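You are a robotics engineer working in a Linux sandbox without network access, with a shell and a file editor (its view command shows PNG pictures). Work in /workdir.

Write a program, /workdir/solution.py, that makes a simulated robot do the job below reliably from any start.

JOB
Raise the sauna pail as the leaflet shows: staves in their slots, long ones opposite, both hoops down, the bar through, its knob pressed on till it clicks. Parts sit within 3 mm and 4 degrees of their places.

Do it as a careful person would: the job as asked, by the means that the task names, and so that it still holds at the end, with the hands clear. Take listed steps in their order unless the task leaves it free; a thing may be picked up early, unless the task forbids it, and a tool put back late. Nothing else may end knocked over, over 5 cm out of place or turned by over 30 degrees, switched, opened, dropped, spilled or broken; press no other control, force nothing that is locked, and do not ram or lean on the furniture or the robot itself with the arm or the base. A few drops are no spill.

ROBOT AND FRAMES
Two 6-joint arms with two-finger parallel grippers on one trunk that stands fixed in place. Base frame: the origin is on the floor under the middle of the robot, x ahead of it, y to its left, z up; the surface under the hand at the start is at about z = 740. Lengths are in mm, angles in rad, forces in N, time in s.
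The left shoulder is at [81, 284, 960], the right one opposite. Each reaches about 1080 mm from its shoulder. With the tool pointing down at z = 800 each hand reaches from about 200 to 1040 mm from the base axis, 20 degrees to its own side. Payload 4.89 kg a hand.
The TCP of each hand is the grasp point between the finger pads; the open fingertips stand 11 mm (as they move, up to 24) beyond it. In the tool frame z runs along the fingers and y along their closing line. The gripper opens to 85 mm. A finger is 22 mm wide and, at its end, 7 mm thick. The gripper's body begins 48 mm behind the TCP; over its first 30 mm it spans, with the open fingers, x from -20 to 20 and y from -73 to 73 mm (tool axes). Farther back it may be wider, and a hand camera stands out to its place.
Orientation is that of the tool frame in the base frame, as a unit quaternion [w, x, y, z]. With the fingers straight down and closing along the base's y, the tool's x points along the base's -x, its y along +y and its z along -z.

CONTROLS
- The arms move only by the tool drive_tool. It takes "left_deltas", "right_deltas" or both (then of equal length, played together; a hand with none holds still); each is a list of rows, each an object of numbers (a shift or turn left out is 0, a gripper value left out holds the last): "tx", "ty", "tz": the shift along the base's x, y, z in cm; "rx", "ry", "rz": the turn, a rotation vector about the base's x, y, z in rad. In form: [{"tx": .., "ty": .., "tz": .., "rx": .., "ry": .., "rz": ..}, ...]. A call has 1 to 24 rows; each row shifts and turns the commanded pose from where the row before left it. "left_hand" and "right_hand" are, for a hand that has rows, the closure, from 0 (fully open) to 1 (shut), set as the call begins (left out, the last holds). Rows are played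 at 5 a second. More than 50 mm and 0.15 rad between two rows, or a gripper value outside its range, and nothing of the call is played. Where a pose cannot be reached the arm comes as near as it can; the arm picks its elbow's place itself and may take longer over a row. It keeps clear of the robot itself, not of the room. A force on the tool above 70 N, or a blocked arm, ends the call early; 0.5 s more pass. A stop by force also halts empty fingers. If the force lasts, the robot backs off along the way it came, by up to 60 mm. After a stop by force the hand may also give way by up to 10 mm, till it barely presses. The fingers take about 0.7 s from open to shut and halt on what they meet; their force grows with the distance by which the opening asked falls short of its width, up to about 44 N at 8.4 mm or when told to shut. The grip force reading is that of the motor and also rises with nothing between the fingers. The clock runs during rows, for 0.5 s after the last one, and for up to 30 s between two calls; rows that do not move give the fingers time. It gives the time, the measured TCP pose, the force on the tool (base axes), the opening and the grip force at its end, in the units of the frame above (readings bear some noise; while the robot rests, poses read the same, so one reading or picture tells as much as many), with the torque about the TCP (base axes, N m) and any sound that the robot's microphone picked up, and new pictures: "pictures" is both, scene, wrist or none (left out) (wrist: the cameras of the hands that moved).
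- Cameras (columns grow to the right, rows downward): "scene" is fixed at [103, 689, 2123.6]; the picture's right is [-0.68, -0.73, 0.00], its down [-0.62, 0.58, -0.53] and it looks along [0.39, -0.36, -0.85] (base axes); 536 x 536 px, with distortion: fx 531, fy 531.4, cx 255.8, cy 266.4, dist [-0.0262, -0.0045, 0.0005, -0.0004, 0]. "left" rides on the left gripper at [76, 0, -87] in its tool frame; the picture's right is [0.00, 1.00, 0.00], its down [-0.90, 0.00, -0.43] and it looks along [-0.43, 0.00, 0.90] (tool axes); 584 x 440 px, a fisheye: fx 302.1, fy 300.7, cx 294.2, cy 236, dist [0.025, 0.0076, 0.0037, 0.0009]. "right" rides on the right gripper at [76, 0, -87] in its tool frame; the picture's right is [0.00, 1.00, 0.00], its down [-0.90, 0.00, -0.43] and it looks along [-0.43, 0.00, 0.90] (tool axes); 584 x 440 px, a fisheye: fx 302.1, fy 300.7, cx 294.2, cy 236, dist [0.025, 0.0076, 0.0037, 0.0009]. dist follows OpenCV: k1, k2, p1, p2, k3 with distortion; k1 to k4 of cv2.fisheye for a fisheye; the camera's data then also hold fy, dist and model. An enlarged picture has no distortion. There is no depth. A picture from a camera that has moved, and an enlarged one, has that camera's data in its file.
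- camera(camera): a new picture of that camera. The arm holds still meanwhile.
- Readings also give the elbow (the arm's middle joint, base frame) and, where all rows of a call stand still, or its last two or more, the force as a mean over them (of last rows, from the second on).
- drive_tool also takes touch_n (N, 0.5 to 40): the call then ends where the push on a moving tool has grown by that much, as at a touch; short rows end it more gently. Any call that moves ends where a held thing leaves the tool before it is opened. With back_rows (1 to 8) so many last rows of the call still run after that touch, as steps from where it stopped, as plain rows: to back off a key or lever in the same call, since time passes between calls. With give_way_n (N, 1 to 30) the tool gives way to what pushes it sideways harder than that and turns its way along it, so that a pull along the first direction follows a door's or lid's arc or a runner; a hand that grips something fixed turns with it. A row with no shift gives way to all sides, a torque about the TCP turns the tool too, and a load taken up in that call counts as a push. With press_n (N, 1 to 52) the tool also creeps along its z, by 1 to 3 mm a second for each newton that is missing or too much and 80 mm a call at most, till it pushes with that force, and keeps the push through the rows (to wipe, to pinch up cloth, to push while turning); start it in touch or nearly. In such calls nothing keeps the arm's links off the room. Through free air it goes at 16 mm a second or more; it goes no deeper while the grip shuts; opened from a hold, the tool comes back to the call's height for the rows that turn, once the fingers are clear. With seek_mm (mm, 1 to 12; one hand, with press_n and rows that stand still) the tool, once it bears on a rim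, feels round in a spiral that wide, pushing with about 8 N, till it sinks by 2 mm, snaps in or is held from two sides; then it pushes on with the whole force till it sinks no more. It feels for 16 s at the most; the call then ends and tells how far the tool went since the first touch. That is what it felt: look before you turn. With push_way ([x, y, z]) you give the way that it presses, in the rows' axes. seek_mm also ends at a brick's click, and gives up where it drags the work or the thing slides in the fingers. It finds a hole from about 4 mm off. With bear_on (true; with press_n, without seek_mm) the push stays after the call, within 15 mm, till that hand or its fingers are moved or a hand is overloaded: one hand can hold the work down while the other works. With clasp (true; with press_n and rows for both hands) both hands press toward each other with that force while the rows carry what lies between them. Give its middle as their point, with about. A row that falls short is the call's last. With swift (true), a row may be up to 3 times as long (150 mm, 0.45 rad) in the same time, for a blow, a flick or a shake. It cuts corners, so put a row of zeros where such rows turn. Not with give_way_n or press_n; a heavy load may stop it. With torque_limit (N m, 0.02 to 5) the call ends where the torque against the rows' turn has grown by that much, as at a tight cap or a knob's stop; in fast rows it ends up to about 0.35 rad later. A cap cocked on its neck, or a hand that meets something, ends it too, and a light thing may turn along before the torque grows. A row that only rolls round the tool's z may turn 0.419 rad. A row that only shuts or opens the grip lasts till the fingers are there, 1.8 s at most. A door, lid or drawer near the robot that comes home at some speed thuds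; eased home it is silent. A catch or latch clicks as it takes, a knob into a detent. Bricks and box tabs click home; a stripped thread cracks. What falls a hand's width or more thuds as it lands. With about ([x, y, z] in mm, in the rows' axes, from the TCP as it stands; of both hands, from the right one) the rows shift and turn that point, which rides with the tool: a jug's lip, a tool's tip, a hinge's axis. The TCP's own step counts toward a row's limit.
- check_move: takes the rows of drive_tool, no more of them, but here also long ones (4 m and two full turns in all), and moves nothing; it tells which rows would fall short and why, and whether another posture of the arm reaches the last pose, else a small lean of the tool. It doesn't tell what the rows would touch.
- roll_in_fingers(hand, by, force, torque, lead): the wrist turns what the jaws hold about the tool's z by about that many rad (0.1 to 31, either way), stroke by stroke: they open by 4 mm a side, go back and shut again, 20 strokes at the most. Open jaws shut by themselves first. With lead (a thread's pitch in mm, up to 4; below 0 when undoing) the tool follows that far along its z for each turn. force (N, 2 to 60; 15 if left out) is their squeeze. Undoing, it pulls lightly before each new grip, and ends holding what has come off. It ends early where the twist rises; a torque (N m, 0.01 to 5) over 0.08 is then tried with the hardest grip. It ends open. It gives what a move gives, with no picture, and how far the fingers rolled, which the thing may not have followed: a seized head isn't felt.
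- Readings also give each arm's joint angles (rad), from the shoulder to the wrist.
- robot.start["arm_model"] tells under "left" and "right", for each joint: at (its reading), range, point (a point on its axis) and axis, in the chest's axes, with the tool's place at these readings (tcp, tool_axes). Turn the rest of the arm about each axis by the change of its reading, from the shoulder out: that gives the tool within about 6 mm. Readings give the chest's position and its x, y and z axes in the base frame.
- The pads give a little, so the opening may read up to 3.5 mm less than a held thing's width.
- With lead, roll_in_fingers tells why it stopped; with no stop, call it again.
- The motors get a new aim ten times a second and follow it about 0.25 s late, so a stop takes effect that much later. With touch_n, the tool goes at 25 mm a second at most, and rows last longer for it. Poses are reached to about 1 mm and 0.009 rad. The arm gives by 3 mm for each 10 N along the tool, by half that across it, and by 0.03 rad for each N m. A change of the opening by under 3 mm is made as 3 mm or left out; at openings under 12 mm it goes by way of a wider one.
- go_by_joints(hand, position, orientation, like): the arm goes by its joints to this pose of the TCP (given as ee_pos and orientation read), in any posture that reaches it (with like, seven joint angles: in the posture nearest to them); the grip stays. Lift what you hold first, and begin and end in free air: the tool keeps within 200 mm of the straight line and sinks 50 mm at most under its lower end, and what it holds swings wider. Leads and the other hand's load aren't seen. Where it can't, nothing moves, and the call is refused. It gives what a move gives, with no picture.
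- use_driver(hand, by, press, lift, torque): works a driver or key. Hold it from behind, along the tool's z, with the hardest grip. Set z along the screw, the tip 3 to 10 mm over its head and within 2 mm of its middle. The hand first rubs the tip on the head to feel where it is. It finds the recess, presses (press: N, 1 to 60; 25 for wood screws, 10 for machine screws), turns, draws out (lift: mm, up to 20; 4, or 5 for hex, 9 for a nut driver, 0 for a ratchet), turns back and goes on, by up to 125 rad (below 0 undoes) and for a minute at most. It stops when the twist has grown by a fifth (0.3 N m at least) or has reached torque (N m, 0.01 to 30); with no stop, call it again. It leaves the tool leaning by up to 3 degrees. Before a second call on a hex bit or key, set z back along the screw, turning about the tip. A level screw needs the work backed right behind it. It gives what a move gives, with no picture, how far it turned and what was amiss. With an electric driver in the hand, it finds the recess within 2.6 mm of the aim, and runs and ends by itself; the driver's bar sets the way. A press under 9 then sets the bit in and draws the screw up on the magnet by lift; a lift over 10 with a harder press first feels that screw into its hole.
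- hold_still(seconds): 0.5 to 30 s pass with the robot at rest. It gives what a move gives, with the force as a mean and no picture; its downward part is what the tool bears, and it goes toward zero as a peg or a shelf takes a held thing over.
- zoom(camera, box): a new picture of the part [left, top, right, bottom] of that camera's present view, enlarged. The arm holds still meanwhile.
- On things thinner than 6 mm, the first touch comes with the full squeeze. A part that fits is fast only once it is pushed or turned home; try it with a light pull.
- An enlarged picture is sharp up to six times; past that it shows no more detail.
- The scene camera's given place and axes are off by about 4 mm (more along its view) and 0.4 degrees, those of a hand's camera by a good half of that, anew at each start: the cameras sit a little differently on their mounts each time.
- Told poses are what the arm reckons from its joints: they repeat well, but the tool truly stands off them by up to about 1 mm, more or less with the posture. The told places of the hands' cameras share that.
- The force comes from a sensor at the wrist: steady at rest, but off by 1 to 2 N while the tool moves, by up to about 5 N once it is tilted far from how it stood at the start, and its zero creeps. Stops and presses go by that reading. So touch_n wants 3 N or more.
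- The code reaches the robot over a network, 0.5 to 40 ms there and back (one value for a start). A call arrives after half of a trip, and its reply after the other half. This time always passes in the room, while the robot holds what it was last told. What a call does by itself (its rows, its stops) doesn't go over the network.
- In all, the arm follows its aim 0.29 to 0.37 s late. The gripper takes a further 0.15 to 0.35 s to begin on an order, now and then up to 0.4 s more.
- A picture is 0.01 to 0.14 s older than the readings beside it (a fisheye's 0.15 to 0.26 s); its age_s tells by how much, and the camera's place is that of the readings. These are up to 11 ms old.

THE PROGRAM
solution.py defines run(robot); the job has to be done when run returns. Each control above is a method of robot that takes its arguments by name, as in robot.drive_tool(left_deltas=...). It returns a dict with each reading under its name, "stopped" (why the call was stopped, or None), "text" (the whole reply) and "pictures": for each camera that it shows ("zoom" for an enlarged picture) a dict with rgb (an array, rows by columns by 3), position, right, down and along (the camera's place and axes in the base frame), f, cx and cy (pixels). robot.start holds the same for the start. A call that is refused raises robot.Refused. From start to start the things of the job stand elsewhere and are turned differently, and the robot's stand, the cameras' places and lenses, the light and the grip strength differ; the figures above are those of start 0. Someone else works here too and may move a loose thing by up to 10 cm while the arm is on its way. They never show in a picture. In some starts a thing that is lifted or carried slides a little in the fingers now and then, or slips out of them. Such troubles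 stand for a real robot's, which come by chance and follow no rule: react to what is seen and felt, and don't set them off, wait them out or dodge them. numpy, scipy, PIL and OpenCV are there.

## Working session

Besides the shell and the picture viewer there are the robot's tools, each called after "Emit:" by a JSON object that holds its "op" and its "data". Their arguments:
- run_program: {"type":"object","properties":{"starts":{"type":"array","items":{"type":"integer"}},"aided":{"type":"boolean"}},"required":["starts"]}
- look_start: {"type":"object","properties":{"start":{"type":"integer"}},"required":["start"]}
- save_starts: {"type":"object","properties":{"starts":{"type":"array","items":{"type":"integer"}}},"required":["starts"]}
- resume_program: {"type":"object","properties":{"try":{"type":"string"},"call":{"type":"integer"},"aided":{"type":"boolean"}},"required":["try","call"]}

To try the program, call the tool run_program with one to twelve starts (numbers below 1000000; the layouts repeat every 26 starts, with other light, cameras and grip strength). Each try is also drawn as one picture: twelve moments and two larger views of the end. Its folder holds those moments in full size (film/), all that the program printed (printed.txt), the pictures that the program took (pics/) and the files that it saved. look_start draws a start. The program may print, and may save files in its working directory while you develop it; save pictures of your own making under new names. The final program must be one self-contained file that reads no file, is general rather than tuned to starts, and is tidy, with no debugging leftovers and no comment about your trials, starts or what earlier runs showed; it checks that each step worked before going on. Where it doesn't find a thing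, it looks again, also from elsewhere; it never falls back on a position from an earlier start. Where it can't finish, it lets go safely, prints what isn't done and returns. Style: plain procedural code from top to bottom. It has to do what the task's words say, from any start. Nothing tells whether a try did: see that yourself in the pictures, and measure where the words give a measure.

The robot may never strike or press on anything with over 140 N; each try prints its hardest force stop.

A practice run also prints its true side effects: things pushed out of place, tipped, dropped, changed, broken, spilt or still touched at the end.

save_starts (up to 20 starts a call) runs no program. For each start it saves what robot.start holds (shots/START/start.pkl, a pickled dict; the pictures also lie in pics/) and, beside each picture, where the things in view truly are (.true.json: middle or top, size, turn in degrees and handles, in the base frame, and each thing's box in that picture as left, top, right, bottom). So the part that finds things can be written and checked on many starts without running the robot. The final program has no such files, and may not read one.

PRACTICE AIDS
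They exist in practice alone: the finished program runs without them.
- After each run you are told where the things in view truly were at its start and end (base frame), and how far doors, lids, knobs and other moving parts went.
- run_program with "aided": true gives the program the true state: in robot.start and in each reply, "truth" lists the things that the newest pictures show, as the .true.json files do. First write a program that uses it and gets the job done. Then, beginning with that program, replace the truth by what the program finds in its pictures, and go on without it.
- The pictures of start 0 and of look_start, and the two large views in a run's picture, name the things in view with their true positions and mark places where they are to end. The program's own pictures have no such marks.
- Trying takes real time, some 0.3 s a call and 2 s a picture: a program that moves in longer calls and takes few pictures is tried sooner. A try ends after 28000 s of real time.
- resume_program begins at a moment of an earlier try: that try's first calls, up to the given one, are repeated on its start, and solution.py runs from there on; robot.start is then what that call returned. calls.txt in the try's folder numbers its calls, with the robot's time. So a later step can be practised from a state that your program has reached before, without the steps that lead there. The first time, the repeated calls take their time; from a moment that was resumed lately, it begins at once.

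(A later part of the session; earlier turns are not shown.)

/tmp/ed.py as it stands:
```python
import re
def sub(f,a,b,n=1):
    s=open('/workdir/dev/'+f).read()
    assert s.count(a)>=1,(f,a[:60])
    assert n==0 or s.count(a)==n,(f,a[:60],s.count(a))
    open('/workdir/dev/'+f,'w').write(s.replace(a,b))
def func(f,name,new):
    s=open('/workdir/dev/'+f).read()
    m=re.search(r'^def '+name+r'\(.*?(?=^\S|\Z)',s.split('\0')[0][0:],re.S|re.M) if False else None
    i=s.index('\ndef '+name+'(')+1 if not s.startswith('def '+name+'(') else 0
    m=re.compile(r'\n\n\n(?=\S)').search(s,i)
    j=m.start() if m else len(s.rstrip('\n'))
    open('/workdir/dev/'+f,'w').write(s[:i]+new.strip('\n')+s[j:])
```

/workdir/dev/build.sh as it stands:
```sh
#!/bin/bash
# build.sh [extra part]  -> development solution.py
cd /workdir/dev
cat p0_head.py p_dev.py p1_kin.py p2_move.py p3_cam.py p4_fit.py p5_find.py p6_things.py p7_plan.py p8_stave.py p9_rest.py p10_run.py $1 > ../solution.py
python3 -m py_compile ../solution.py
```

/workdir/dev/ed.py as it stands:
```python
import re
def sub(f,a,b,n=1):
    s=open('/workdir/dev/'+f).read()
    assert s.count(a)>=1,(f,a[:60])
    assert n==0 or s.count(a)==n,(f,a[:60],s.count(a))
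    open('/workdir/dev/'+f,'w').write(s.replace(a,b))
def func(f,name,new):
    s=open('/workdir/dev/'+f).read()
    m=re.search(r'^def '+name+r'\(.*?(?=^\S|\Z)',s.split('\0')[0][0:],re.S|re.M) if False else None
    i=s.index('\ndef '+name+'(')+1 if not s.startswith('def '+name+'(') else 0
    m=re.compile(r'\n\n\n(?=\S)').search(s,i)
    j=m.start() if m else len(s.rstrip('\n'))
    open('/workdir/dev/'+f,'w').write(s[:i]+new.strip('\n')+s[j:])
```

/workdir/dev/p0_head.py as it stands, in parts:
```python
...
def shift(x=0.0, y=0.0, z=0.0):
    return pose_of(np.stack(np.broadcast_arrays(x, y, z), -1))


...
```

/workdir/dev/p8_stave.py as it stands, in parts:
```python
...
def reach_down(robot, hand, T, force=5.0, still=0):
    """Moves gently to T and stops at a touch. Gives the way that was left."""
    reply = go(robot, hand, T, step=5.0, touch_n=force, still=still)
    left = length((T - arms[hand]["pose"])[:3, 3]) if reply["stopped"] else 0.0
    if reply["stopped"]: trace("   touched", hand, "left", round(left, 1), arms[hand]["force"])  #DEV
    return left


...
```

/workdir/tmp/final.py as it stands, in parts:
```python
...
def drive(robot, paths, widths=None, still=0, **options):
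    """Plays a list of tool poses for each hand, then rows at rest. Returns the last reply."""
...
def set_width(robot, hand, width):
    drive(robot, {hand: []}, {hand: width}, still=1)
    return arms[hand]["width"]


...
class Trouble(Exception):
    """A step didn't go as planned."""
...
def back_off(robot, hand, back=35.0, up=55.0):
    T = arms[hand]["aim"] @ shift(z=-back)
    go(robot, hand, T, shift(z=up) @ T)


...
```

```bash
cd /workdir && sed -n 250,337p dev/p8_stave.py; grep -n "def plan_drag" -A48 dev/p7_plan.py; grep -n "def approach" -A8 dev/p7_plan.py; cat dev/p_dev.py | head -70; sed -n 494,646p dev/p8_stave.py
```

```text
# ---------------------------------------------------------------- picking up and putting down
def reach_down(robot, hand, T, force=5.0, still=0):
    """Moves gently to T and stops at a touch. Gives the way that was left."""
    reply = go(robot, hand, T, step=5.0, touch_n=force, still=still)
    left = length((T - arms[hand]["pose"])[:3, 3]) if reply["stopped"] else 0.0
    if reply["stopped"]: trace("   touched", hand, "left", round(left, 1), arms[hand]["force"])  #DEV
    return left


def feel_down(robot, hand, T, most, still=0):
    """Takes the empty fingers to T. Where they stop more than most short of it, the place is noted as taken."""
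    left = reach_down(robot, hand, T, still=still)
    if left > most:
        half, tip = arms[hand]["width"] / 2, fingertip(arms[hand]["width"])
        world["bumps"] += [box(arms[hand]["pose"], (-10, y - 3, tip), (10, y + 3, tip + left))
                           for y in (-half - 4, half + 4)]
        raise Trouble("the fingers met something on their way down")
    return left


def trim(robot, hand, T, point, trimmed=np.eye(4), way=EZ):
    """Shifts the aim from trimmed @ T till a point of the tool is read in line, along way, with its place at T."""
    for _ in range(3):
        miss = apply(T, point) - apply(arms[hand]["pose"], point)
        miss -= way * (miss @ way)
        trace("      trim", miss, arms[hand]["force"])  #DEV
        if length(miss) < 0.6 or length(arms[hand]["force"]) > 4:
            break
        trimmed = pose_of(0.8 * miss) @ trimmed
        go(robot, hand, trimmed @ T, still=1)
    return trimmed


def back_off(robot, hand, back=35.0, up=55.0):
    T = arms[hand]["aim"] @ shift(z=-back)
    go(robot, hand, T, shift(z=up) @ T)


def take(robot, kind, S, plan, covers=()):
    """Shuts the fingers on the part that is at the pose S, after a last look at it."""
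    if not np.isfinite(plan["cost"]):
        raise Trouble("a part can't be taken where it is")
    hand, T = plan["hand"], plan["tool"]
    trace("pick", hand, kind, apply(S, middle_of(kind)), round(plan["cost"], 1), plan.get("info"), plan["opening"])  #DEV
    move(robot, {hand: approach(T)[0]}, {hand: plan["opening"]})
    feel_down(robot, hand, approach(T)[1], 1.0, still=1)
    view, upright = take_view(robot, hand, surroundings(kind, S, 10)), np.abs(S[2, :3]) > 0.7
    spread = np.append(2 - 1.7 * upright, 0.001 + 0.02 * upright)
    found, grade = fit_model(PARTS[kind], S, [view], (4, 2.5, 1.5), int(kind in STAVES), spread, covers)
    drift = apply(found, middle_of(kind)) - apply(S, middle_of(kind))
    trace("   check view", view["n"], round(grade, 2), drift)  #DEV
    if grade < (0.57 if kind in STAVES and world["troubles"] < 4 else 0.4) or length(drift) > 5:
        raise Trouble("the part isn't where it was")
    S, T = pose_of(drift * [1, 1, 0]) @ S, pose_of(drift * [1, 1, 0]) @ T
    feel_down(robot, hand, approach(T)[2], 1.0)
    if feel_down(robot, hand, T, 4.5):
        go(robot, hand, arms[hand]["aim"] @ shift(z=-2.0))
    set_width(robot, hand, 0)
    world["taken at"] = arms[hand]["pose"]
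    hold(hand, kind, between_pads(kind, invert(arms[hand]["pose"]) @ S, plan["width"]), plan["width"])
    trace("   shut", arms[hand]["width"], arms[hand]["force"])  #DEV


def pick_up(robot, kind, S, plan, covers=()):
    take(robot, kind, S, plan, covers)
    hand = plan["hand"]
    if holds(hand):
        go(robot, hand, shift(z=20) @ arms[hand]["aim"], step=7.0)
        go(robot, hand, shift(z=55) @ arms[hand]["aim"], step=20.0)
    if not holds(hand):
        raise Trouble("the part didn't stay in the fingers")


def drag(robot, plan):
    """Presses on a stave with the shut fingertips and draws it along."""
    hand, T = plan["hand"], plan["tool"]
    trace("drag", hand, T[:3, 3], T[:3, 2], plan["way"], round(plan["cost"], 1))  #DEV
    move(robot, {hand: approach(T)[0]}, {hand: 0})
    feel_down(robot, hand, approach(T)[2], 1.0)
    if not 0 < reach_down(robot, hand, T @ shift(z=7), 4.0) < 18:
        raise Trouble("the stave wasn't felt where it was seen")
    go(robot, hand, pose_of(plan["way"]) @ arms[hand]["aim"], step=5.0, press_n=8.0, push_way=[0, 0, -1])
    trace("   dragged", arms[hand]["pose"][:3, 3], arms[hand]["force"])  #DEV
    back_off(robot, hand)


144:def plan_drag(stave, boxes):
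145-    """The best way to draw a stave along with the shut fingertips: its cost, hand, tool pose and shift."""
146-    S, top = stave["pose"], TOP[stave["kind"]]
147-    angles = np.arange(8) * np.pi / 4
148-    place, tilt, lean, roll = grid(top * np.array([0.45, 0.3, 0.6, 0.15, 0.8]), [0, 0.3, 0.6], angles, angles)
149-    along = rotation(tilt[:, None] * heading(lean)) @ -EZ
150-    spots = apply(S, place[:, None] * EZ) + (7 * abs(S[2, 0]) + 17 * abs(S[2, 1]) + 10 * np.sin(tilt))[:, None] * EZ
151-    T = tool_on(spots, along, heading(roll), 0, 0)
152-    cost = np.where((tilt > 0) | (lean == 0), ((place - 0.45 * top) / 25) ** 2 + (tilt / 0.3) ** 2, np.inf)
153-    for way_cost, way in drag_ways(stave, boxes)[:8] if abs(S[2, 2]) < 0.8 else []:
154-        clear = np.all([hand_gap(pose_of(t * way) @ T, 0, boxes, 2.0) > 1 for t in (0.5, 1)], 0)
155-        ends = [pose_of(way) @ T, approach(pose_of(way) @ T)[0]]
156-        hands = {hand: np.where(reaches(hand, T, *ends, spare=0.5), 0, np.inf) for hand in HANDS}
157-        total, hand, k = best_grasp(T, np.where(clear, cost, np.inf), 0, 0, hands, boxes)
158-        if hand:
159-            return {"cost": total + way_cost, "hand": hand, "tool": T[k], "way": way}
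160-    return {"cost": np.inf}
161-
162-
163-def top_grasps(kind):
164-    """Tool poses, in the stave's frame, that take it by the faces at its top, with their costs."""
165-    tilt, aside, side = grid(np.radians([0, -4, 4, -8, 8, -16, 16, -26, 26, -38, 38]), [0, -5, 5], [1, -1])
166-    points = np.stack([0 * aside - 1.5, aside, 0 * aside + TOP[kind] - 16], -1)
167-    along = rotation(tilt[:, None] * EX) @ -EZ
168-    return tool_on(points, along, side[:, None] * EX, 11, 13 - 8 * np.abs(tilt)), (tilt / 0.3) ** 2 + np.abs(aside) / 8
169-
170-
171-def passing_grasps():
172-    """Tool poses, in the stave's frame, that leave its top to the other hand, with their costs and widths."""
173-    tilt, side = grid(np.radians([0, -25, 25, -50, 50]), [1, -1])
174-    foot = tool_on(10 * EZ, rotation(tilt[:, None] * EX) @ EZ, side[:, None] * EX, 14, 11)
175-    place, way, lean, hand_side = grid([44, 30], [1, -1], np.radians([0, -20, 20]), [1, -1])
176-    along = way[:, None] * (rotation(lean[:, None] * EY) @ EX)
177-    middle = tool_on(place[:, None] * EZ, along, hand_side[:, None] * EY, 35, 11)
178-    costs = np.concatenate([tilt ** 2, 0.3 + lean ** 2 + (44 - place) / 40])
179-    return np.concatenate([foot, middle]), costs, np.array([14.0] * len(foot) + [35.0] * len(middle))
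180-
181-
182-def way_in(hand, slot):
183-    """A stave's poses on its way into the slot: high up, low outside the ring, over the slot and home."""
184-    home, out = world["bases"][hand] @ slot_frame(slot), 15 if np.cos(slot * PITCH) > 0.3 else 40
185-    ways = [(out, 0, TOP["short"] + TENON + 8), (15, 0, TENON + 6), (0, 0, TENON + 5), (0, 0, 0)]
186-    return [home @ shift(*way) for way in ways]
187-
188-
189-def can_stand(hand, slot, grasps, spare=0.0):
190-    """Which of the tool poses, given in the stave's frame, let the hand stand a stave in the slot."""
191-    high, low, over, home = (T @ grasps for T in way_in(hand, slot))
192-    boxes, good = scene_boxes(), reaches(hand, home, over, low, high, spare=spare)
53:def approach(T):
54-    """Poses on the way down to a grasp, from the highest on."""
55-    return [shift(z=55) @ T @ shift(z=-35), shift(z=25) @ T @ shift(z=-35), T @ shift(z=-35), T @ shift(z=-15), T]
56-
57-
58-def best_grasp(T, cost, opening, width, hands, boxes, own=(), least=1.0):
59-    """The cheapest of the tool poses T that a hand reaches with its fingers clear: cost, hand, index.
60-
61-    The fingers are open to opening on their way, and shut to width; own are boxes round the thing itself.
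import pickle, time, os
np.set_printoptions(precision=2, suppress=True, linewidth=220)
LOG = open("log.txt", "w"); T0 = time.time(); NV = [0]
def trace(*a):
    print("[%6.1f|%4.0f|%4.0f]" % (world.get("clock", 0), time.time() - T0, time.process_time()), *a, file=LOG, flush=True)
def trace_reply(reply, paths, ends, options):
    world["calls"] = world.get("calls", 0) + 1
    extra = [l for l in reply["text"].split("\n") if not l.startswith(("left_", "right_", "chest", "clock", "stops so far")) and "allow a turn" not in l]
    if extra and not (len(extra) == 1 and "changed by as much" in extra[0]): trace("   TEXT", [e[:260] for e in extra], {k: v for k, v in options.items()})
def trace_view(view):
    NV[0] += 1; view["n"] = NV[0]; world["calls"] = world.get("calls", 0) + 1
    v = dict(view); v["rgb"] = cv2.imencode(".png", view["rgb"])[1]; v["arms at"] = cv2.imencode(".png", view["arms at"])[1]; v["held"] = {h: arms[h]["held"] for h in HANDS}
    v["arms"] = {h: {k: arms[h][k] for k in ("pose", "width", "q")} for h in HANDS}
    pickle.dump(v, open("views_%03d.pkl" % NV[0], "wb"))
def snapshot():
    pickle.dump((world, {h: {k: v for k, v in arms[h].items()} for h in HANDS}, NV[0]), open("state_%04d.pkl" % world["calls"], "wb"))
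def hinders(stave, slot):
    """Whether a loose stave lies on the base, or so near the slot that it can't be taken once that is filled."""
    core, place = stave_core(stave)[:, :2], (world["base"] @ slot_frame(slot))[:2, 3]
    if world["troubles"] > 5:
        return length(core - place).min() < 25
    return (length(core - world["base"][:2, 3]).min() < BASE_RADIUS + 2 or length(core - place).min() < 45
            or length(core.mean(0) - place) < 100)


def stave_gap(stave, others):
    """Least distance between the core of a stave and those of the others."""
    return min([length(stave_core(stave)[:, None] - stave_core(other)).min() for other in others], default=np.inf)


def count_near(stave, places):
    return sum(length(stave_centre(stave) - place) < 22 for place in places)


def wanted_staves(slot, kind):
    """Those in the slot's way, else those of its kind, else those that may hide one or be mistaken."""
    staves = world["staves"]
    suspects = [stave for stave in staves if world["searches"] and not count_near(stave, world["parked"])
                and (stave["grade"] < 0.72 or stave_gap(stave, [other for other in staves if other is not stave]) < 20)]
    in_the_way = [stave for stave in staves if hinders(stave, slot)]
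    return in_the_way or [stave for stave in staves if stave["kind"] == kind] or suspects


def choose_stave(slot, kind):
    """The stave to pick or drag next, for this slot or to get it out of the way, with the plan for it."""
    staves, wanted = world["staves"], wanted_staves(slot, kind)
    hands = {OTHER[hand]: 4.0 * (not good.any()) for hand, good in standing_grasps(slot, kind).items()}

    def own_cost(stave):
        return (min(length(stave_centre(stave) - world["base"][:3, 3]), 280) / 40 + 25 * max(0, 0.68 - stave["grade"])
                - 2.5 * any(stave is other for other in world["fresh"]) + 5 * count_near(stave, world["failed"]))

    options = [(np.inf, None, None)]
    for stave in staves:
        apart = stave_gap(stave, wanted)
        matters = apart == 0 or apart < 35 and not count_near(stave, world["parked"])
        if matters and not any(lies_on(other, stave) for other in staves):
            plan = plan_pick(stave, hands, scene_boxes(stave))
            extra = (8 + apart / 5) * (apart > 0) + 3 * count_near(stave, world["failed"])
            options.append((plan["cost"] + own_cost(stave) + extra, stave, plan))
    for stave in wanted:
        if min(option[0] for option in options) > own_cost(stave) + 14:
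            plan = plan_drag(stave, scene_boxes(stave))
            extra = 14 + 6 * count_near(stave, world["dragged"])
            options.append((max(0, plan["cost"]) + own_cost(stave) + extra, stave, plan))
    return min(options, key=lambda option: option[0])[1:]


def fetch_stave(robot, slot, kind):
    """Picks up a stave for the slot, or one that is in the way. One that can't be taken is drawn into more room."""
    for _ in range(8):
        stave, plan = choose_stave(slot, kind)
        if stave is None:
            world["searches"] += 1
            take_stock(robot, 2 if world["searches"] % 2 else 3)
            if choose_stave(slot, kind)[0] is None:
                break
        elif not any(stave is other for other in world["fresh"]):
            look_for_staves(robot, plan["hand"], stave_centre(stave), 125 + 20 * (stave["kind"] == "long"))
        else:
            covers = [(STAVES[other["kind"]], other["pose"]) for other in world["staves"]
                      if other is not stave and stave_gap(stave, [other]) < 120]
            world["fresh"], world["doubts"] = [], [stave_centre(stave)]
            world["dragged" if "way" in plan else "failed"].append(stave_centre(stave))
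            if "way" in plan:
                drag(robot, plan)
            else:
                pick_up(robot, stave["kind"], stave["pose"], plan, covers)
                world["staves"], world["doubts"] = [other for other in world["staves"] if other is not stave], []
                world["failed"].pop()
            return
    raise Trouble("no %s stave was found that can be taken" % kind)


def recover(robot):
    """After trouble: opens hands that hold nothing sure, raises them and notes where a load may have fallen."""
    for hand in HANDS:
        drive(robot, {hand: []}, still=1)
        held = arms[hand]["held"]
        if held and not holds(hand):
            world["doubts"].append(arms[hand]["pose"][:3, 3])
            forget_load(hand)
            set_width(robot, hand, max(arms[hand]["width"], held["width"]) + 12)
        if room_gap(hand, posture(hand), obstacles())[0] < 10 and not arms[hand]["engaged"]:
            back_off(robot, hand, 0 if arms[hand]["held"] else 25, 60)
    if world["troubles"] > 1:
        travel(robot, {hand: rest_pose(hand) for hand in HANDS if not arms[hand]["engaged"]})


def fill_slot(robot, slot, kind):
    """One move towards having a stave stand in the slot."""
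    hand = holder()
    if hand:
        require_hold(hand)
    if world["base in doubt"]:
        look_at_base(robot)
    elif hand is None and world["troubles"] >= 3 * world["stocks"] + 3:
        world["stocks"] += 1
        take_stock(robot)
    elif world["doubts"]:
        place = world["doubts"].pop()
        look_for_staves(robot, OTHER[hand] if hand else "left" if place[1] > 0 else "right", place, 200.0)
    elif hand is None:
        fetch_stave(robot, slot, kind)
    elif arms[hand]["held"]["kind"] != kind or any(hinders(stave, slot) for stave in world["staves"]):
        if has_stave_by_end(hand):
            hand_over(robot, hand, None)
        else:
            park(robot, hand, next(parking_poses(hand), None))
    elif ready_for(hand, slot):
        stand_stave(robot, hand, slot)
    else:
        hand_over(robot, hand, slot)


def next_slot():
    """The slot to fill next, in the leaflet's order, and its kind of stave."""
    def rank(slot):
        return slot % 8 == 0, sum(hinders(stave, slot) for stave in world["staves"])

    for kind, fronts in SLOT_ORDER:
        slots = [next((slot for slot in front if slot not in world["placed"]), None) for front in fronts]
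        slots = [slot for slot in slots if slot is not None]
        if slots:
            return min(slots, key=rank), kind


def raise_staves(robot):
    while len(world["placed"]) < SLOTS:
        slot, kind = next_slot()
        trace("=== slot", slot, kind, "calls", world["calls"])  #DEV
        snapshot()  #DEV
        world.update(troubles=0, searches=0, stocks=0, bumps=[], fresh=[])
        for _ in range(80):
            try:
                fill_slot(robot, slot, kind)
            except Trouble as trouble:
                trace("TROUBLE", trouble)  #DEV
                world["troubles"] += 1
                if world["troubles"] > 11:
                    raise
                recover(robot)
            if slot in world["placed"]:
                break
        else:
            raise Trouble("a stave couldn't be stood in its slot")
    world.update(staves=[], bumps=[], doubts=[])
```

```bash
cd /workdir && python3 - <<'E'
import sys
sys.path.insert(0,'dev')
from ed import *
sub('p8_stave.py','if not 0 < reach_down(robot, hand, T @ shift(z=7), 4.0) < 18:','if not 0 < reach_down(robot, hand, T @ shift(z=11), 4.0) < 22:')
E
cat dev/e9.py; cat dev/e9.json; ls runs/029_start105/state_* | tail -12; sed -n 186,250p dev/p8_stave.py
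```

```text
class Enough(Exception):
    pass


full_run = run
def run(robot):
    import glob, json
    cfg = json.load(open("/workdir/dev/e9.json"))
    for f in sorted(glob.glob("/workdir/runs/%s/state_*.pkl" % cfg.get("dir", "*")))[::-1]:
        w, a, _ = pickle.load(open(f, "rb"))
        if abs(w["clock"] - robot.start["clock"]) < 1 and length(a["left"]["pose"][:3, 3] - robot.start["left_ee_pos"]) < 2: break
    else:
        print("no state"); return
    world.update(w); arms.update(a)
    if "easel" not in world:
        world["easel"] = [b for b in world["fixed"] if abs(b[1][1] - 216) < 1]; world["fixed"] = [b for b in world["fixed"] if abs(b[1][1] - 216) > 1]
    for k, v in {"bumps": [], "dragged": [], "base in doubt": False}.items(): world.setdefault(k, v)
    read(robot.start)
    exec(cfg.get("code", ""), globals(), {"robot": robot})
    old = next_slot
    def limited():
        if len(world["placed"]) >= len(w0) + cfg.get("slots", 99): raise Enough()
        return old()
    w0 = dict(world["placed"]); globals()["next_slot"] = limited
    globals()["get_ready"] = lambda robot: None
    try:
        if cfg.get("slots", 99): full_run(robot)
    except Enough:
        print("enough")
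{"dir":"026_start76","slots":1}
runs/029_start105/state_0584.pkl
runs/029_start105/state_0621.pkl
runs/029_start105/state_0675.pkl
runs/029_start105/state_0794.pkl
runs/029_start105/state_0855.pkl
runs/029_start105/state_0891.pkl
runs/029_start105/state_0926.pkl
runs/029_start105/state_0989.pkl
runs/029_start105/state_0996.pkl
runs/029_start105/state_1013.pkl
runs/029_start105/state_1050.pkl
runs/029_start105/state_1059.pkl

def require_hold(hand):
    if not holds(hand):
        raise Trouble("the part slipped out of the %s hand" % hand)


def forget_load(hand):
    arms[hand].update(held=None, load=np.zeros((0, 4)), engaged=False)


def between_pads(kind, grip, width):
    """The grip of a part once the pads have squared and centred it."""
    if kind in HOOP_SIZES:
        wall = apply(grip, unit(invert(grip)[:3, 3] * [1, 1, 0]) * np.mean(HOOP_SIZES[kind][:2]))
        return shift(y=-wall[1]) @ grip
    if kind not in STAVES:
        return shift(y=-grip[1, 3]) @ grip
    across = grip[:3, int(width > 25)]
    across = across * np.sign(across[1])
    grip = turned(np.cross(across, EY) * np.arccos(min(1.0, across[1])) / (length(np.cross(across, EY)) + 1e-9)) @ grip
    return shift(y=-apply(grip, np.array([-1.5 * (width < 12.5), 0, 0]))[1]) @ grip


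def held_pose(hand):
    return arms[hand]["pose"] @ arms[hand]["held"]["grip"]


def fit_held(held, tool, T, views, slipped=False):
    """Pose and grade of a held part as the views show it near T, or else where it may have slipped to from there."""
    kind, by_faces = held["kind"], held["kind"] in STAVES and held["width"] < 12.5
    sign, spread = 0, (6, 6, 6, 0.03, 0.03, 0.001)
    if kind in STAVES:
        sign, spread = 0.5, (6, 6, 6, 0.1, 0.1, 0.001 if by_faces else 0.15)
    starts = [tool @ between_pads(kind, invert(tool) @ T, held["width"]) if by_faces else T]
    if slipped:
        slips = [turned(angle * tool[:3, 1], tool[:3, 3]) @ starts[0] @ shift(z=way)
                 for angle, way in zip(*grid([0, -0.12, 0.12, -0.26, 0.26, -0.42, 0.42], [0, -9, 9, -20, 20]))]
        rough = [fit_model(PARTS[kind], slip, views, (7, 4, 2.5), sign, spread) for slip in slips]
        starts = [start for start, _ in sorted(rough, key=lambda fit: -fit[1])[:2]]
    fits = [fit_model(PARTS[kind], start, views, (5 - slipped, 3, 1.8, 1.0), sign, spread) for start in starts]
    found, grade = max(fits, key=lambda fit: fit[1])
    return found, grade - 0.06 * slipped


def locate_held(robot, holder, judge):
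    """Looks with both cameras how a part sits in the hand. Gives its pose as the judge's arm reckons."""
    held = arms[holder]["held"]
    kind, T, tool = held["kind"], held_pose(holder), arms[holder]["pose"]
    views = [take_view(robot, hand, surroundings(kind, T, 18)) for hand in (judge, OTHER[judge])]
    views[1]["told"] = pose_of((world["bases"][judge] - world["bases"][OTHER[judge]])[:3, 3]) @ views[1]["told"]
    middle = pose_of(middle_of(kind))
    flips = FLIPS if kind in STAVES else FLIPS[::2] if kind == "knob" else FLIPS[:1]
    starts = [T @ middle @ np.diag(signs + (1,)) @ invert(middle) for signs in flips]
    fits = [fit_held(held, tool, start, views) for start in starts]
    if max(grade for _, grade in fits) < 0.6:
        fits = [max(fit, fit_held(held, tool, start, views, True), key=lambda fit: fit[1])
                for fit, start in zip(fits, starts)]
    scores = np.array([grade + held["lead"] * (k == 0) for k, (_, grade) in enumerate(fits)])
    found, grade = fits[scores.argmax()]
    d = invert(T) @ found; trace("held", holder, judge, "views", views[0]["n"], kind, round(grade, 2), d[:3, 3], np.degrees(turn_between(np.eye(4), d)), "w", arms[holder]["width"], scores)  #DEV
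    if grade < 0.36:
        raise Trouble("the part in the hand wasn't seen clearly")
    hold(holder, kind, invert(tool) @ found, held["width"], scores.max() - np.sort(np.append(scores, 0))[-2])
    return found
```

```bash
cd /workdir && python3 - <<'E'
import json
code = r'''
g = globals()
g['_old'] = g['sight_tip']; g['_n'] = [0]
exec("""
def sight_tip(robot, k):
    if k == 1 and _n[0] < 2:
        _n[0] += 1
        raise Trouble('test: not seen')
    if k == 1 and _n[0] == 2:
        _n[0] += 1
        set_width(robot, 'left', 45)
        set_width(robot, 'left', 45)
        drive(robot, {'left': []}, still=4)
        back_off(robot, 'left')
        set_width(robot, 'left', 0)
    return _old(robot, k)
""", g)
'''
json.dump({"dir":"029_start105","code":code}, open('dev/e9.json','w'))
E
dev/build.sh e9.py
```

```text
(no output)
```

Emit:
{"op": "resume_program", "data": {"try": "029_start105", "call": 794}}

```text
start 105: the program ran to its end; ended at 1846 s after 330 calls; force stops 0; side effects: none; picture: runs/030_start105/film.png
truly, at the start (base frame, mm): long stave middle [760.0, -291.0, 764.0], turned 90.0 degrees; short stave middle [823.0, -396.0, 769.0], turned -9.0 degrees; short stave middle [786.0, -640.0, 747.0], turned -117.0 degrees; short stave middle [868.0, -186.0, 747.0], turned 26.0 degrees; short stave middle [729.0, -266.0, 764.0], turned -73.0 degrees; short stave middle [528.0, -271.0, 747.0], turned 96.0 degrees; short stave middle [901.0, -503.0, 747.0], turned 13.0 degrees; short stave middle [873.0, -341.0, 747.0], turned 10.0 degrees; long stave middle [811.0, 415.0, 747.0], turned -36.0 degrees; short stave middle [911.0, 150.0, 747.0], turned -47.0 degrees; short stave middle [722.0, -18.0, 752.0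], turned 91.0 degrees; short stave middle [878.0, -5.0, 747.0], turned 168.0 degrees; short stave middle [1022.0, 188.0, 747.0], turned -21.0 degrees; short stave middle [557.0, 359.0, 747.0], turned -139.0 degrees; short stave middle [671.0, 25.0, 747.0], turned 0.0 degrees; short stave middle [732.0, 332.0, 747.0], turned 134.0 degrees
truly, at the end (base frame, mm): long stave middle [710.0, -68.0, 846.0], turned 90.0 degrees; short stave middle [794.0, -150.0, 810.0], turned 0.0 degrees; short stave middle [633.0, -118.0, 810.0], turned 157.0 degrees; short stave middle [742.0, -73.0, 810.0], turned 68.0 degrees; short stave middle [678.0, -73.0, 810.0], turned 112.0 degrees; short stave middle [788.0, -118.0, 810.0], turned 23.0 degrees; short stave middle [633.0, -183.0, 810.0], turned -158.0 degrees; short stave middle [678.0, -228.0, 810.0], turned -112.0 degrees; long stave middle [710.0, -234.0, 845.0], turned -90.0 degrees; short stave middle [787.0, -182.0, 810.0], turned -23.0 degrees; short stave middle [650.0, -210.0, 810.0], turned -135.0 degrees; short stave middle [769.0, -91.0, 810.0], turned 45.0 degrees; short stave middle [626.0, -150.0, 810.0], turned 180.0 degrees; short stave middle [651.0, -91.0, 810.0], turned 135.0 degrees; short stave middle [742.0, -228.0, 810.0], turned -67.0 degrees; short stave middle [769.0, -210.0, 810.0], turned -45.0 degrees
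The pail is raised.
```

```bash
cd /workdir && python3 dev/final.py /workdir/solution.py | head -1; sed -n 1,8p runs/030_start105/log.txt | cut -c1-170; awk '/=== bar/{p=1} p' runs/030_start105/log.txt | grep -vE "guide|trim|  press " | cut -c1-190 | head -80
```

```text
2974 lines; 0 long
[1324.0|1037|   1] === slot 8 short calls 794
[1332.6|1046|   2] look left [1074.2   205.59] views 1 left 1 [('s', 1074.0, 205.0, 748.0, 0.87)]
[1332.6|1046|   2] drag left [1061.34  206.89  780.77] [ 0.56 -0.   -0.83] [-90.   0.   0.] 7.0
[1343.2|1053|   2]    touched left left 8.8 [1.7 0.2 1.8]
[1347.5|1057|   2]    dragged [975.2 205.9 779.3] [5.2 1.  7.5]
[1355.5|1063|   2] travel cut short left [ 999.22  284.31 1040.95] 810
[1355.5|1065|   4] look left [1074.26  205.47] views 4 left 1 [('s', 989.0, 205.0, 748.0, 0.88)]
[1355.5|1065|   4] pick left short [988.73 204.58 748.07] 5.0 (np.float64(38.0), array([ 0., 12.]), np.float64(3.5), np.float64(0.0)) 55.0
[1512.9|1231|   9] === bar calls 913
[1537.4|1250|  12] base views 33 0.81 [-0.19  0.26  0.08] deg -0.04 [0.56 0.56 0.58 0.59 0.77 0.81 0.76 0.59 0.58 0.58 0.56]
[1545.8|1258|  12] thing bar 0.9 (array([534.43, -49.89, 760.03]), array([-0., -1., -0.])) [0.9  0.89 0.89 0.46] 37
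[1545.8|1258|  13] pick left bar [ 534.37 -135.39  759.63] 1.1 (array([-0.  , -0.25, -0.97]), array([ 0.  ,  0.97, -0.25])) 48.0
[1553.8|1264|  13]    check view 40 0.91 [-0.42 -1.31  0.17]
[1559.5|1267|  13]    shut 26.0 [-0.4  1.4  1.4]
[1562.2|1270|  13] bring bar left 0.6 [709.17 -43.57 935.49] [-0.   -0.26 -0.97] [ 0.38  0.72  1.17  1.98  1.32 -1.19]
[1569.1|1278|  13] held left left views 41 bar 0.92 [-0.58 -0.66  0.  ] [-0.28  0.02 -0.  ] w 26.0 [0.95]
[1579.2|1288|  13]    tip views 43 0.97 [ 0.78 13.74  0.89] moved in hand [ 0.3   0.41  0.01 -0.12  0.41  0.24]
[1579.2|1288|  14]    ear 0 0.86 [-0.59 -0.19 -0.23]
[1582.8|1293|  14]       push 38.1 [-0.1  1.7  1. ]
[1587.4|1308|  14]    tip views 45 0.71 [ -1.01 -24.38  -0.39] moved in hand [ 0.29 -0.52  0.13 -0.46 -0.52  0.22]
[1587.4|1308|  14]    ear 0 0.75 [-0.66 -5.16 -0.71]
[1603.0|1347|  14] TROUBLE test: not seen
[1604.8|1349|  14] === bar calls 971
[1604.8|1349|  14] TROUBLE test: not seen
[1609.3|1355|  14] === bar calls 974
[1618.6|1375|  14]       push -192.7 [0.2 0.8 0.8]
[1618.6|1375|  14] bring bar left 0.6 [709.22 -43.49 934.8 ] [-0.   -0.26 -0.97] [ 0.38  0.72  1.17  1.98  1.33 -1.18]
[1621.8|1380|  14] held left left views 47 bar 0.91 [ 0.14 -0.42 -0.41] [-0.3   0.21  0.  ] w 26.0 [0.94]
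[1632.2|1392|  15]    tip views 49 0.98 [-0.09 14.07  0.51] moved in hand [-0.33  0.36  0.23 -0.78  0.36  0.11]
[1632.2|1392|  15]    ear 0 0.86 [-0.42 -0.31  0.34]
[1635.8|1401|  15]       push 37.8 [-0.3  1.4  1.2]
[1640.5|1407|  15]    tip views 51 0.69 [ -0.45 -24.17  -0.28] moved in hand [ 0.48 -0.79  0.04  0.24 -0.79  0.08]
[1640.5|1407|  15]    ear 0 0.85 [-0.62 -7.49  0.07]
[1666.8|1455|  16] TROUBLE the part slipped out of the left hand
[1673.0|1459|  16] === bar calls 1015
[1683.9|1469|  17]    bar views 55 0.89 head [ -0.57 117.81 161.36] tip [ -1.57 -67.88 126.14]
[1683.9|1469|  17]    ear 1 0.81 [-0.49  0.55 -1.22]
[1683.9|1470|  17] pick left bar [ 707.94 -117.35  910.02] 1.9 (array([-0.  ,  0.19, -0.98]), array([0.01, 0.98, 0.19])) 48.0
[1689.8|1474|  17]    check view 58 0.82 [0.23 0.03 0.01]
[1696.2|1482|  17]    shut 26.0 [-0.1 -0.1 -0.3]
[1702.1|1493|  18]    tip views 59 0.95 [-0.88 13.67 -0.82] moved in hand [-0.55  0.18  0.09 -0.66  0.18 -0.04]
[1702.1|1493|  18]    ear 1 0.88 [-0.81  0.21  0.25]
[1707.3|1508|  18]       push 31.9 [-0.1  0.9 -0.7]
[1712.0|1523|  18]    tip views 61 0.79 [ -0.83 -17.78   0.06] moved in hand [-0.49 -0.3   0.19 -0.21 -0.3  -0.32]
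[1712.0|1523|  18]    ear 1 0.83 [-0.8   0.05  0.03]
[1715.1|1528|  18] === bar calls 1043
[1727.0|1538|  20]    bar views 63 0.89 head [ -0.89  88.74 152.22] tip [  -1.53 -100.26  152.23]
[1727.0|1539|  20]    ear 1 0.77 [-0.4   0.38 -0.77]
[1727.0|1539|  20] === knob calls 1050
[1735.1|1546|  20] thing knob 0.94 (array([ 592.84, -599.19,  741.09]), array([0., 0., 1.])) [0.94 0.94 0.78 0.65] 66
[1735.1|1546|  21] pick right knob [ 592.84 -599.18  751.09] 1.5 (array([-0.69, -0.14, -0.71]), array([-0.69, -0.13,  0.71])) 48.0
[1741.0|1551|  21]    check view 69 0.97 [0.37 0.52 0.02]
[1747.2|1555|  21]    shut 25.6 [2.5 1.1 3.5]
[1749.9|1558|  21] bring knob right 1.1 [ 709.64 -266.29  933.19] [-0.    0.7  -0.71] [-0.23  0.5   1.62  1.9   0.82 -1.89]
[1754.4|1565|  21] held right right views 70 knob 0.89 [ 0.34 -0.36 -1.1 ] [-0.15  0.    0.  ] w 25.6 [0.92 0.81]
[1763.9|1577|  23]    bar views 72 0.86 head [ -0.02  88.67 152.09] tip [  -0.3  -100.33  151.71]
[1763.9|1577|  23]    ear 1 0.76 [ 0.32 -0.28 -0.67]
[1773.9|1588|  23]    fingers left [-0.45  0.26  0.29] [-0.6  0.5 -0.3]
[1781.0|1614|  23]    started [0. 0.] [ -0.19  -0.05 -10.93] [ 2.7 -1.6 -0.3] [-0.2  3.3 -0.3]
[1789.3|1637|  23]    fingers right [ 0.06 -1.04  0.5 ] [ 1.1 -2.1  1.6]
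[1794.9|1663|  23]    TEXT ['heard: snap'] {}
[1798.2|1674|  23] === knob calls 1097
[1813.2|1685|  24]    bar views 75 0.82 head [ -0.44  88.81 151.99] tip [  -1.97 -100.18  152.39]
[1813.2|1685|  24]    knob 0.67 [  0.33   0.76 177.52]
[1813.2|1685|  24] === pail calls 1106
[1830.8|1698|  25] hoop wide views 78 [(0.64, 0), (0.59, 0), (0.28, 17), (0.23, 47), (0.3, 69), (0.33, 77), (0.23, 93), (0.29, 123), (0.27, 126), (0.28, 143), (0.25, 163)] [-0.   -0.01  1.  
[1830.8|1699|  25] hoop narrow views 78 [(0.65, 73), (0.65, 73), (0.25, 91), (0.25, 93), (0.25, 115), (0.29, 121), (0.27, 127), (0.24, 136), (0.32, 148), (0.28, 159), (0.25, 175)] [-0.   -0.
[1843.5|1708|  25]    bar views 82 0.85 head [ -0.06  89.11 152.19] tip [ -1.73 -99.88 152.14]
[1843.5|1708|  25]    knob 0.74 [  0.25   0.94 177.95]
[1843.5|1708|  26]    ear 0 0.7 [ 0.45 -1.98  0.9 ]
[1843.5|1708|  26]    ear 1 0.79 [-0.16  0.32 -0.98]
[1846.5|1709|  26] END 1124
```

```bash
cd /workdir && cp solution.py tmp/final_031.py && cp dev/p*.py tmp/dev_bak11/ && grep -nE "DEV|trace|pickle|open\(|snapshot|truth" solution.py; sed -n 1,60p solution.py
```

```text
"""Raise the sauna pail: staves into the base, both hoops down, the bar through, the knob on.

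Lengths are in mm, angles in rad. Poses are 4 x 4 matrices in the robot's base frame.
"""
import contextlib
import itertools

import cv2
import numpy as np
from scipy.ndimage import gaussian_filter
from scipy.spatial import ConvexHull
from scipy.spatial.transform import Rotation

cv2.setNumThreads(1)

EX, EY, EZ = np.eye(3)
ATTITUDES = Rotation.random(2500, random_state=0).as_matrix()
HANDS = ("left", "right")
SIDE = {"left": 1.0, "right": -1.0}
OTHER = {"left": "right", "right": "left"}

# ---------------------------------------------------------------- sizes of the parts
TABLE = 740.0
BASE_HEIGHT, BASE_RADIUS, RACK_HEIGHT = 24.0, 98.0, 22.0
SLOTS, SLOT_RADIUS, SLOT_LENGTH, SLOT_WIDTH = 16, 84.0, 20.6, 8.6
PITCH = 2 * np.pi / SLOTS
# A stave's frame lies in its shoulder: x points out of the pail and z up the stave.
TENON, STEP, TOP = 14.0, 73.0, {"short": 109.0, "long": 179.0}
LOWER_RADIUS, UPPER_RADIUS, HOLE_HEIGHT, HOLE_RADIUS = 91.0, 88.0, 153.5, 8.2
LONG_SLOTS = (4, 12)
# The long staves come first; then each side is filled from both of them towards its middle.
SLOT_ORDER = [("long", ([4], [12])),
              ("short", ([3, 2, 1, 0], [13, 14, 15, 0])),
              ("short", ([5, 6, 7, 8], [11, 10, 9, 8]))]
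# A hoop's frame lies in the middle of its foot. Sizes are inner radius, outer radius and height.
HOOP_SIZES = {"wide": (91.8, 95.8, 25.0), "narrow": (88.6, 92.5, 15.0)}
HOOP_SEATS = {"wide": 0.0, "narrow": STEP}
# The bar's frame lies under its head and z points to its tip; the knob's lies in its mouth and z points inward.
BAR_RADIUS, BAR_LENGTH, HEAD_RADIUS, HEAD_LENGTH = 6.75, 189.0, 13.0, 18.0
KNOB_RADIUS, KNOB_LENGTH, MOUTH_RADIUS = 13.0, 20.0, 7.5
# In their places, the head and the knob stand this far from the pail's axis.
HALF_SPAN = 89.0
FITTERS = {"wide": HANDS, "narrow": HANDS, "bar": ("left",), "knob": ("right",)}
NAMES = {"wide": "wide hoop", "narrow": "narrow hoop", "bar": "bar", "knob": "knob", "pail": "whole pail"}

# What the program knows at present, filled in as it goes.
arms = {}
world = {}


# ---------------------------------------------------------------- geometry
def unit(v):
    v = np.asarray(v, float)
    return v / (np.linalg.norm(v, axis=-1, keepdims=True) + 1e-12)


def heading(angle):
    return np.stack([np.cos(angle), np.sin(angle), np.zeros_like(angle)], -1)
```

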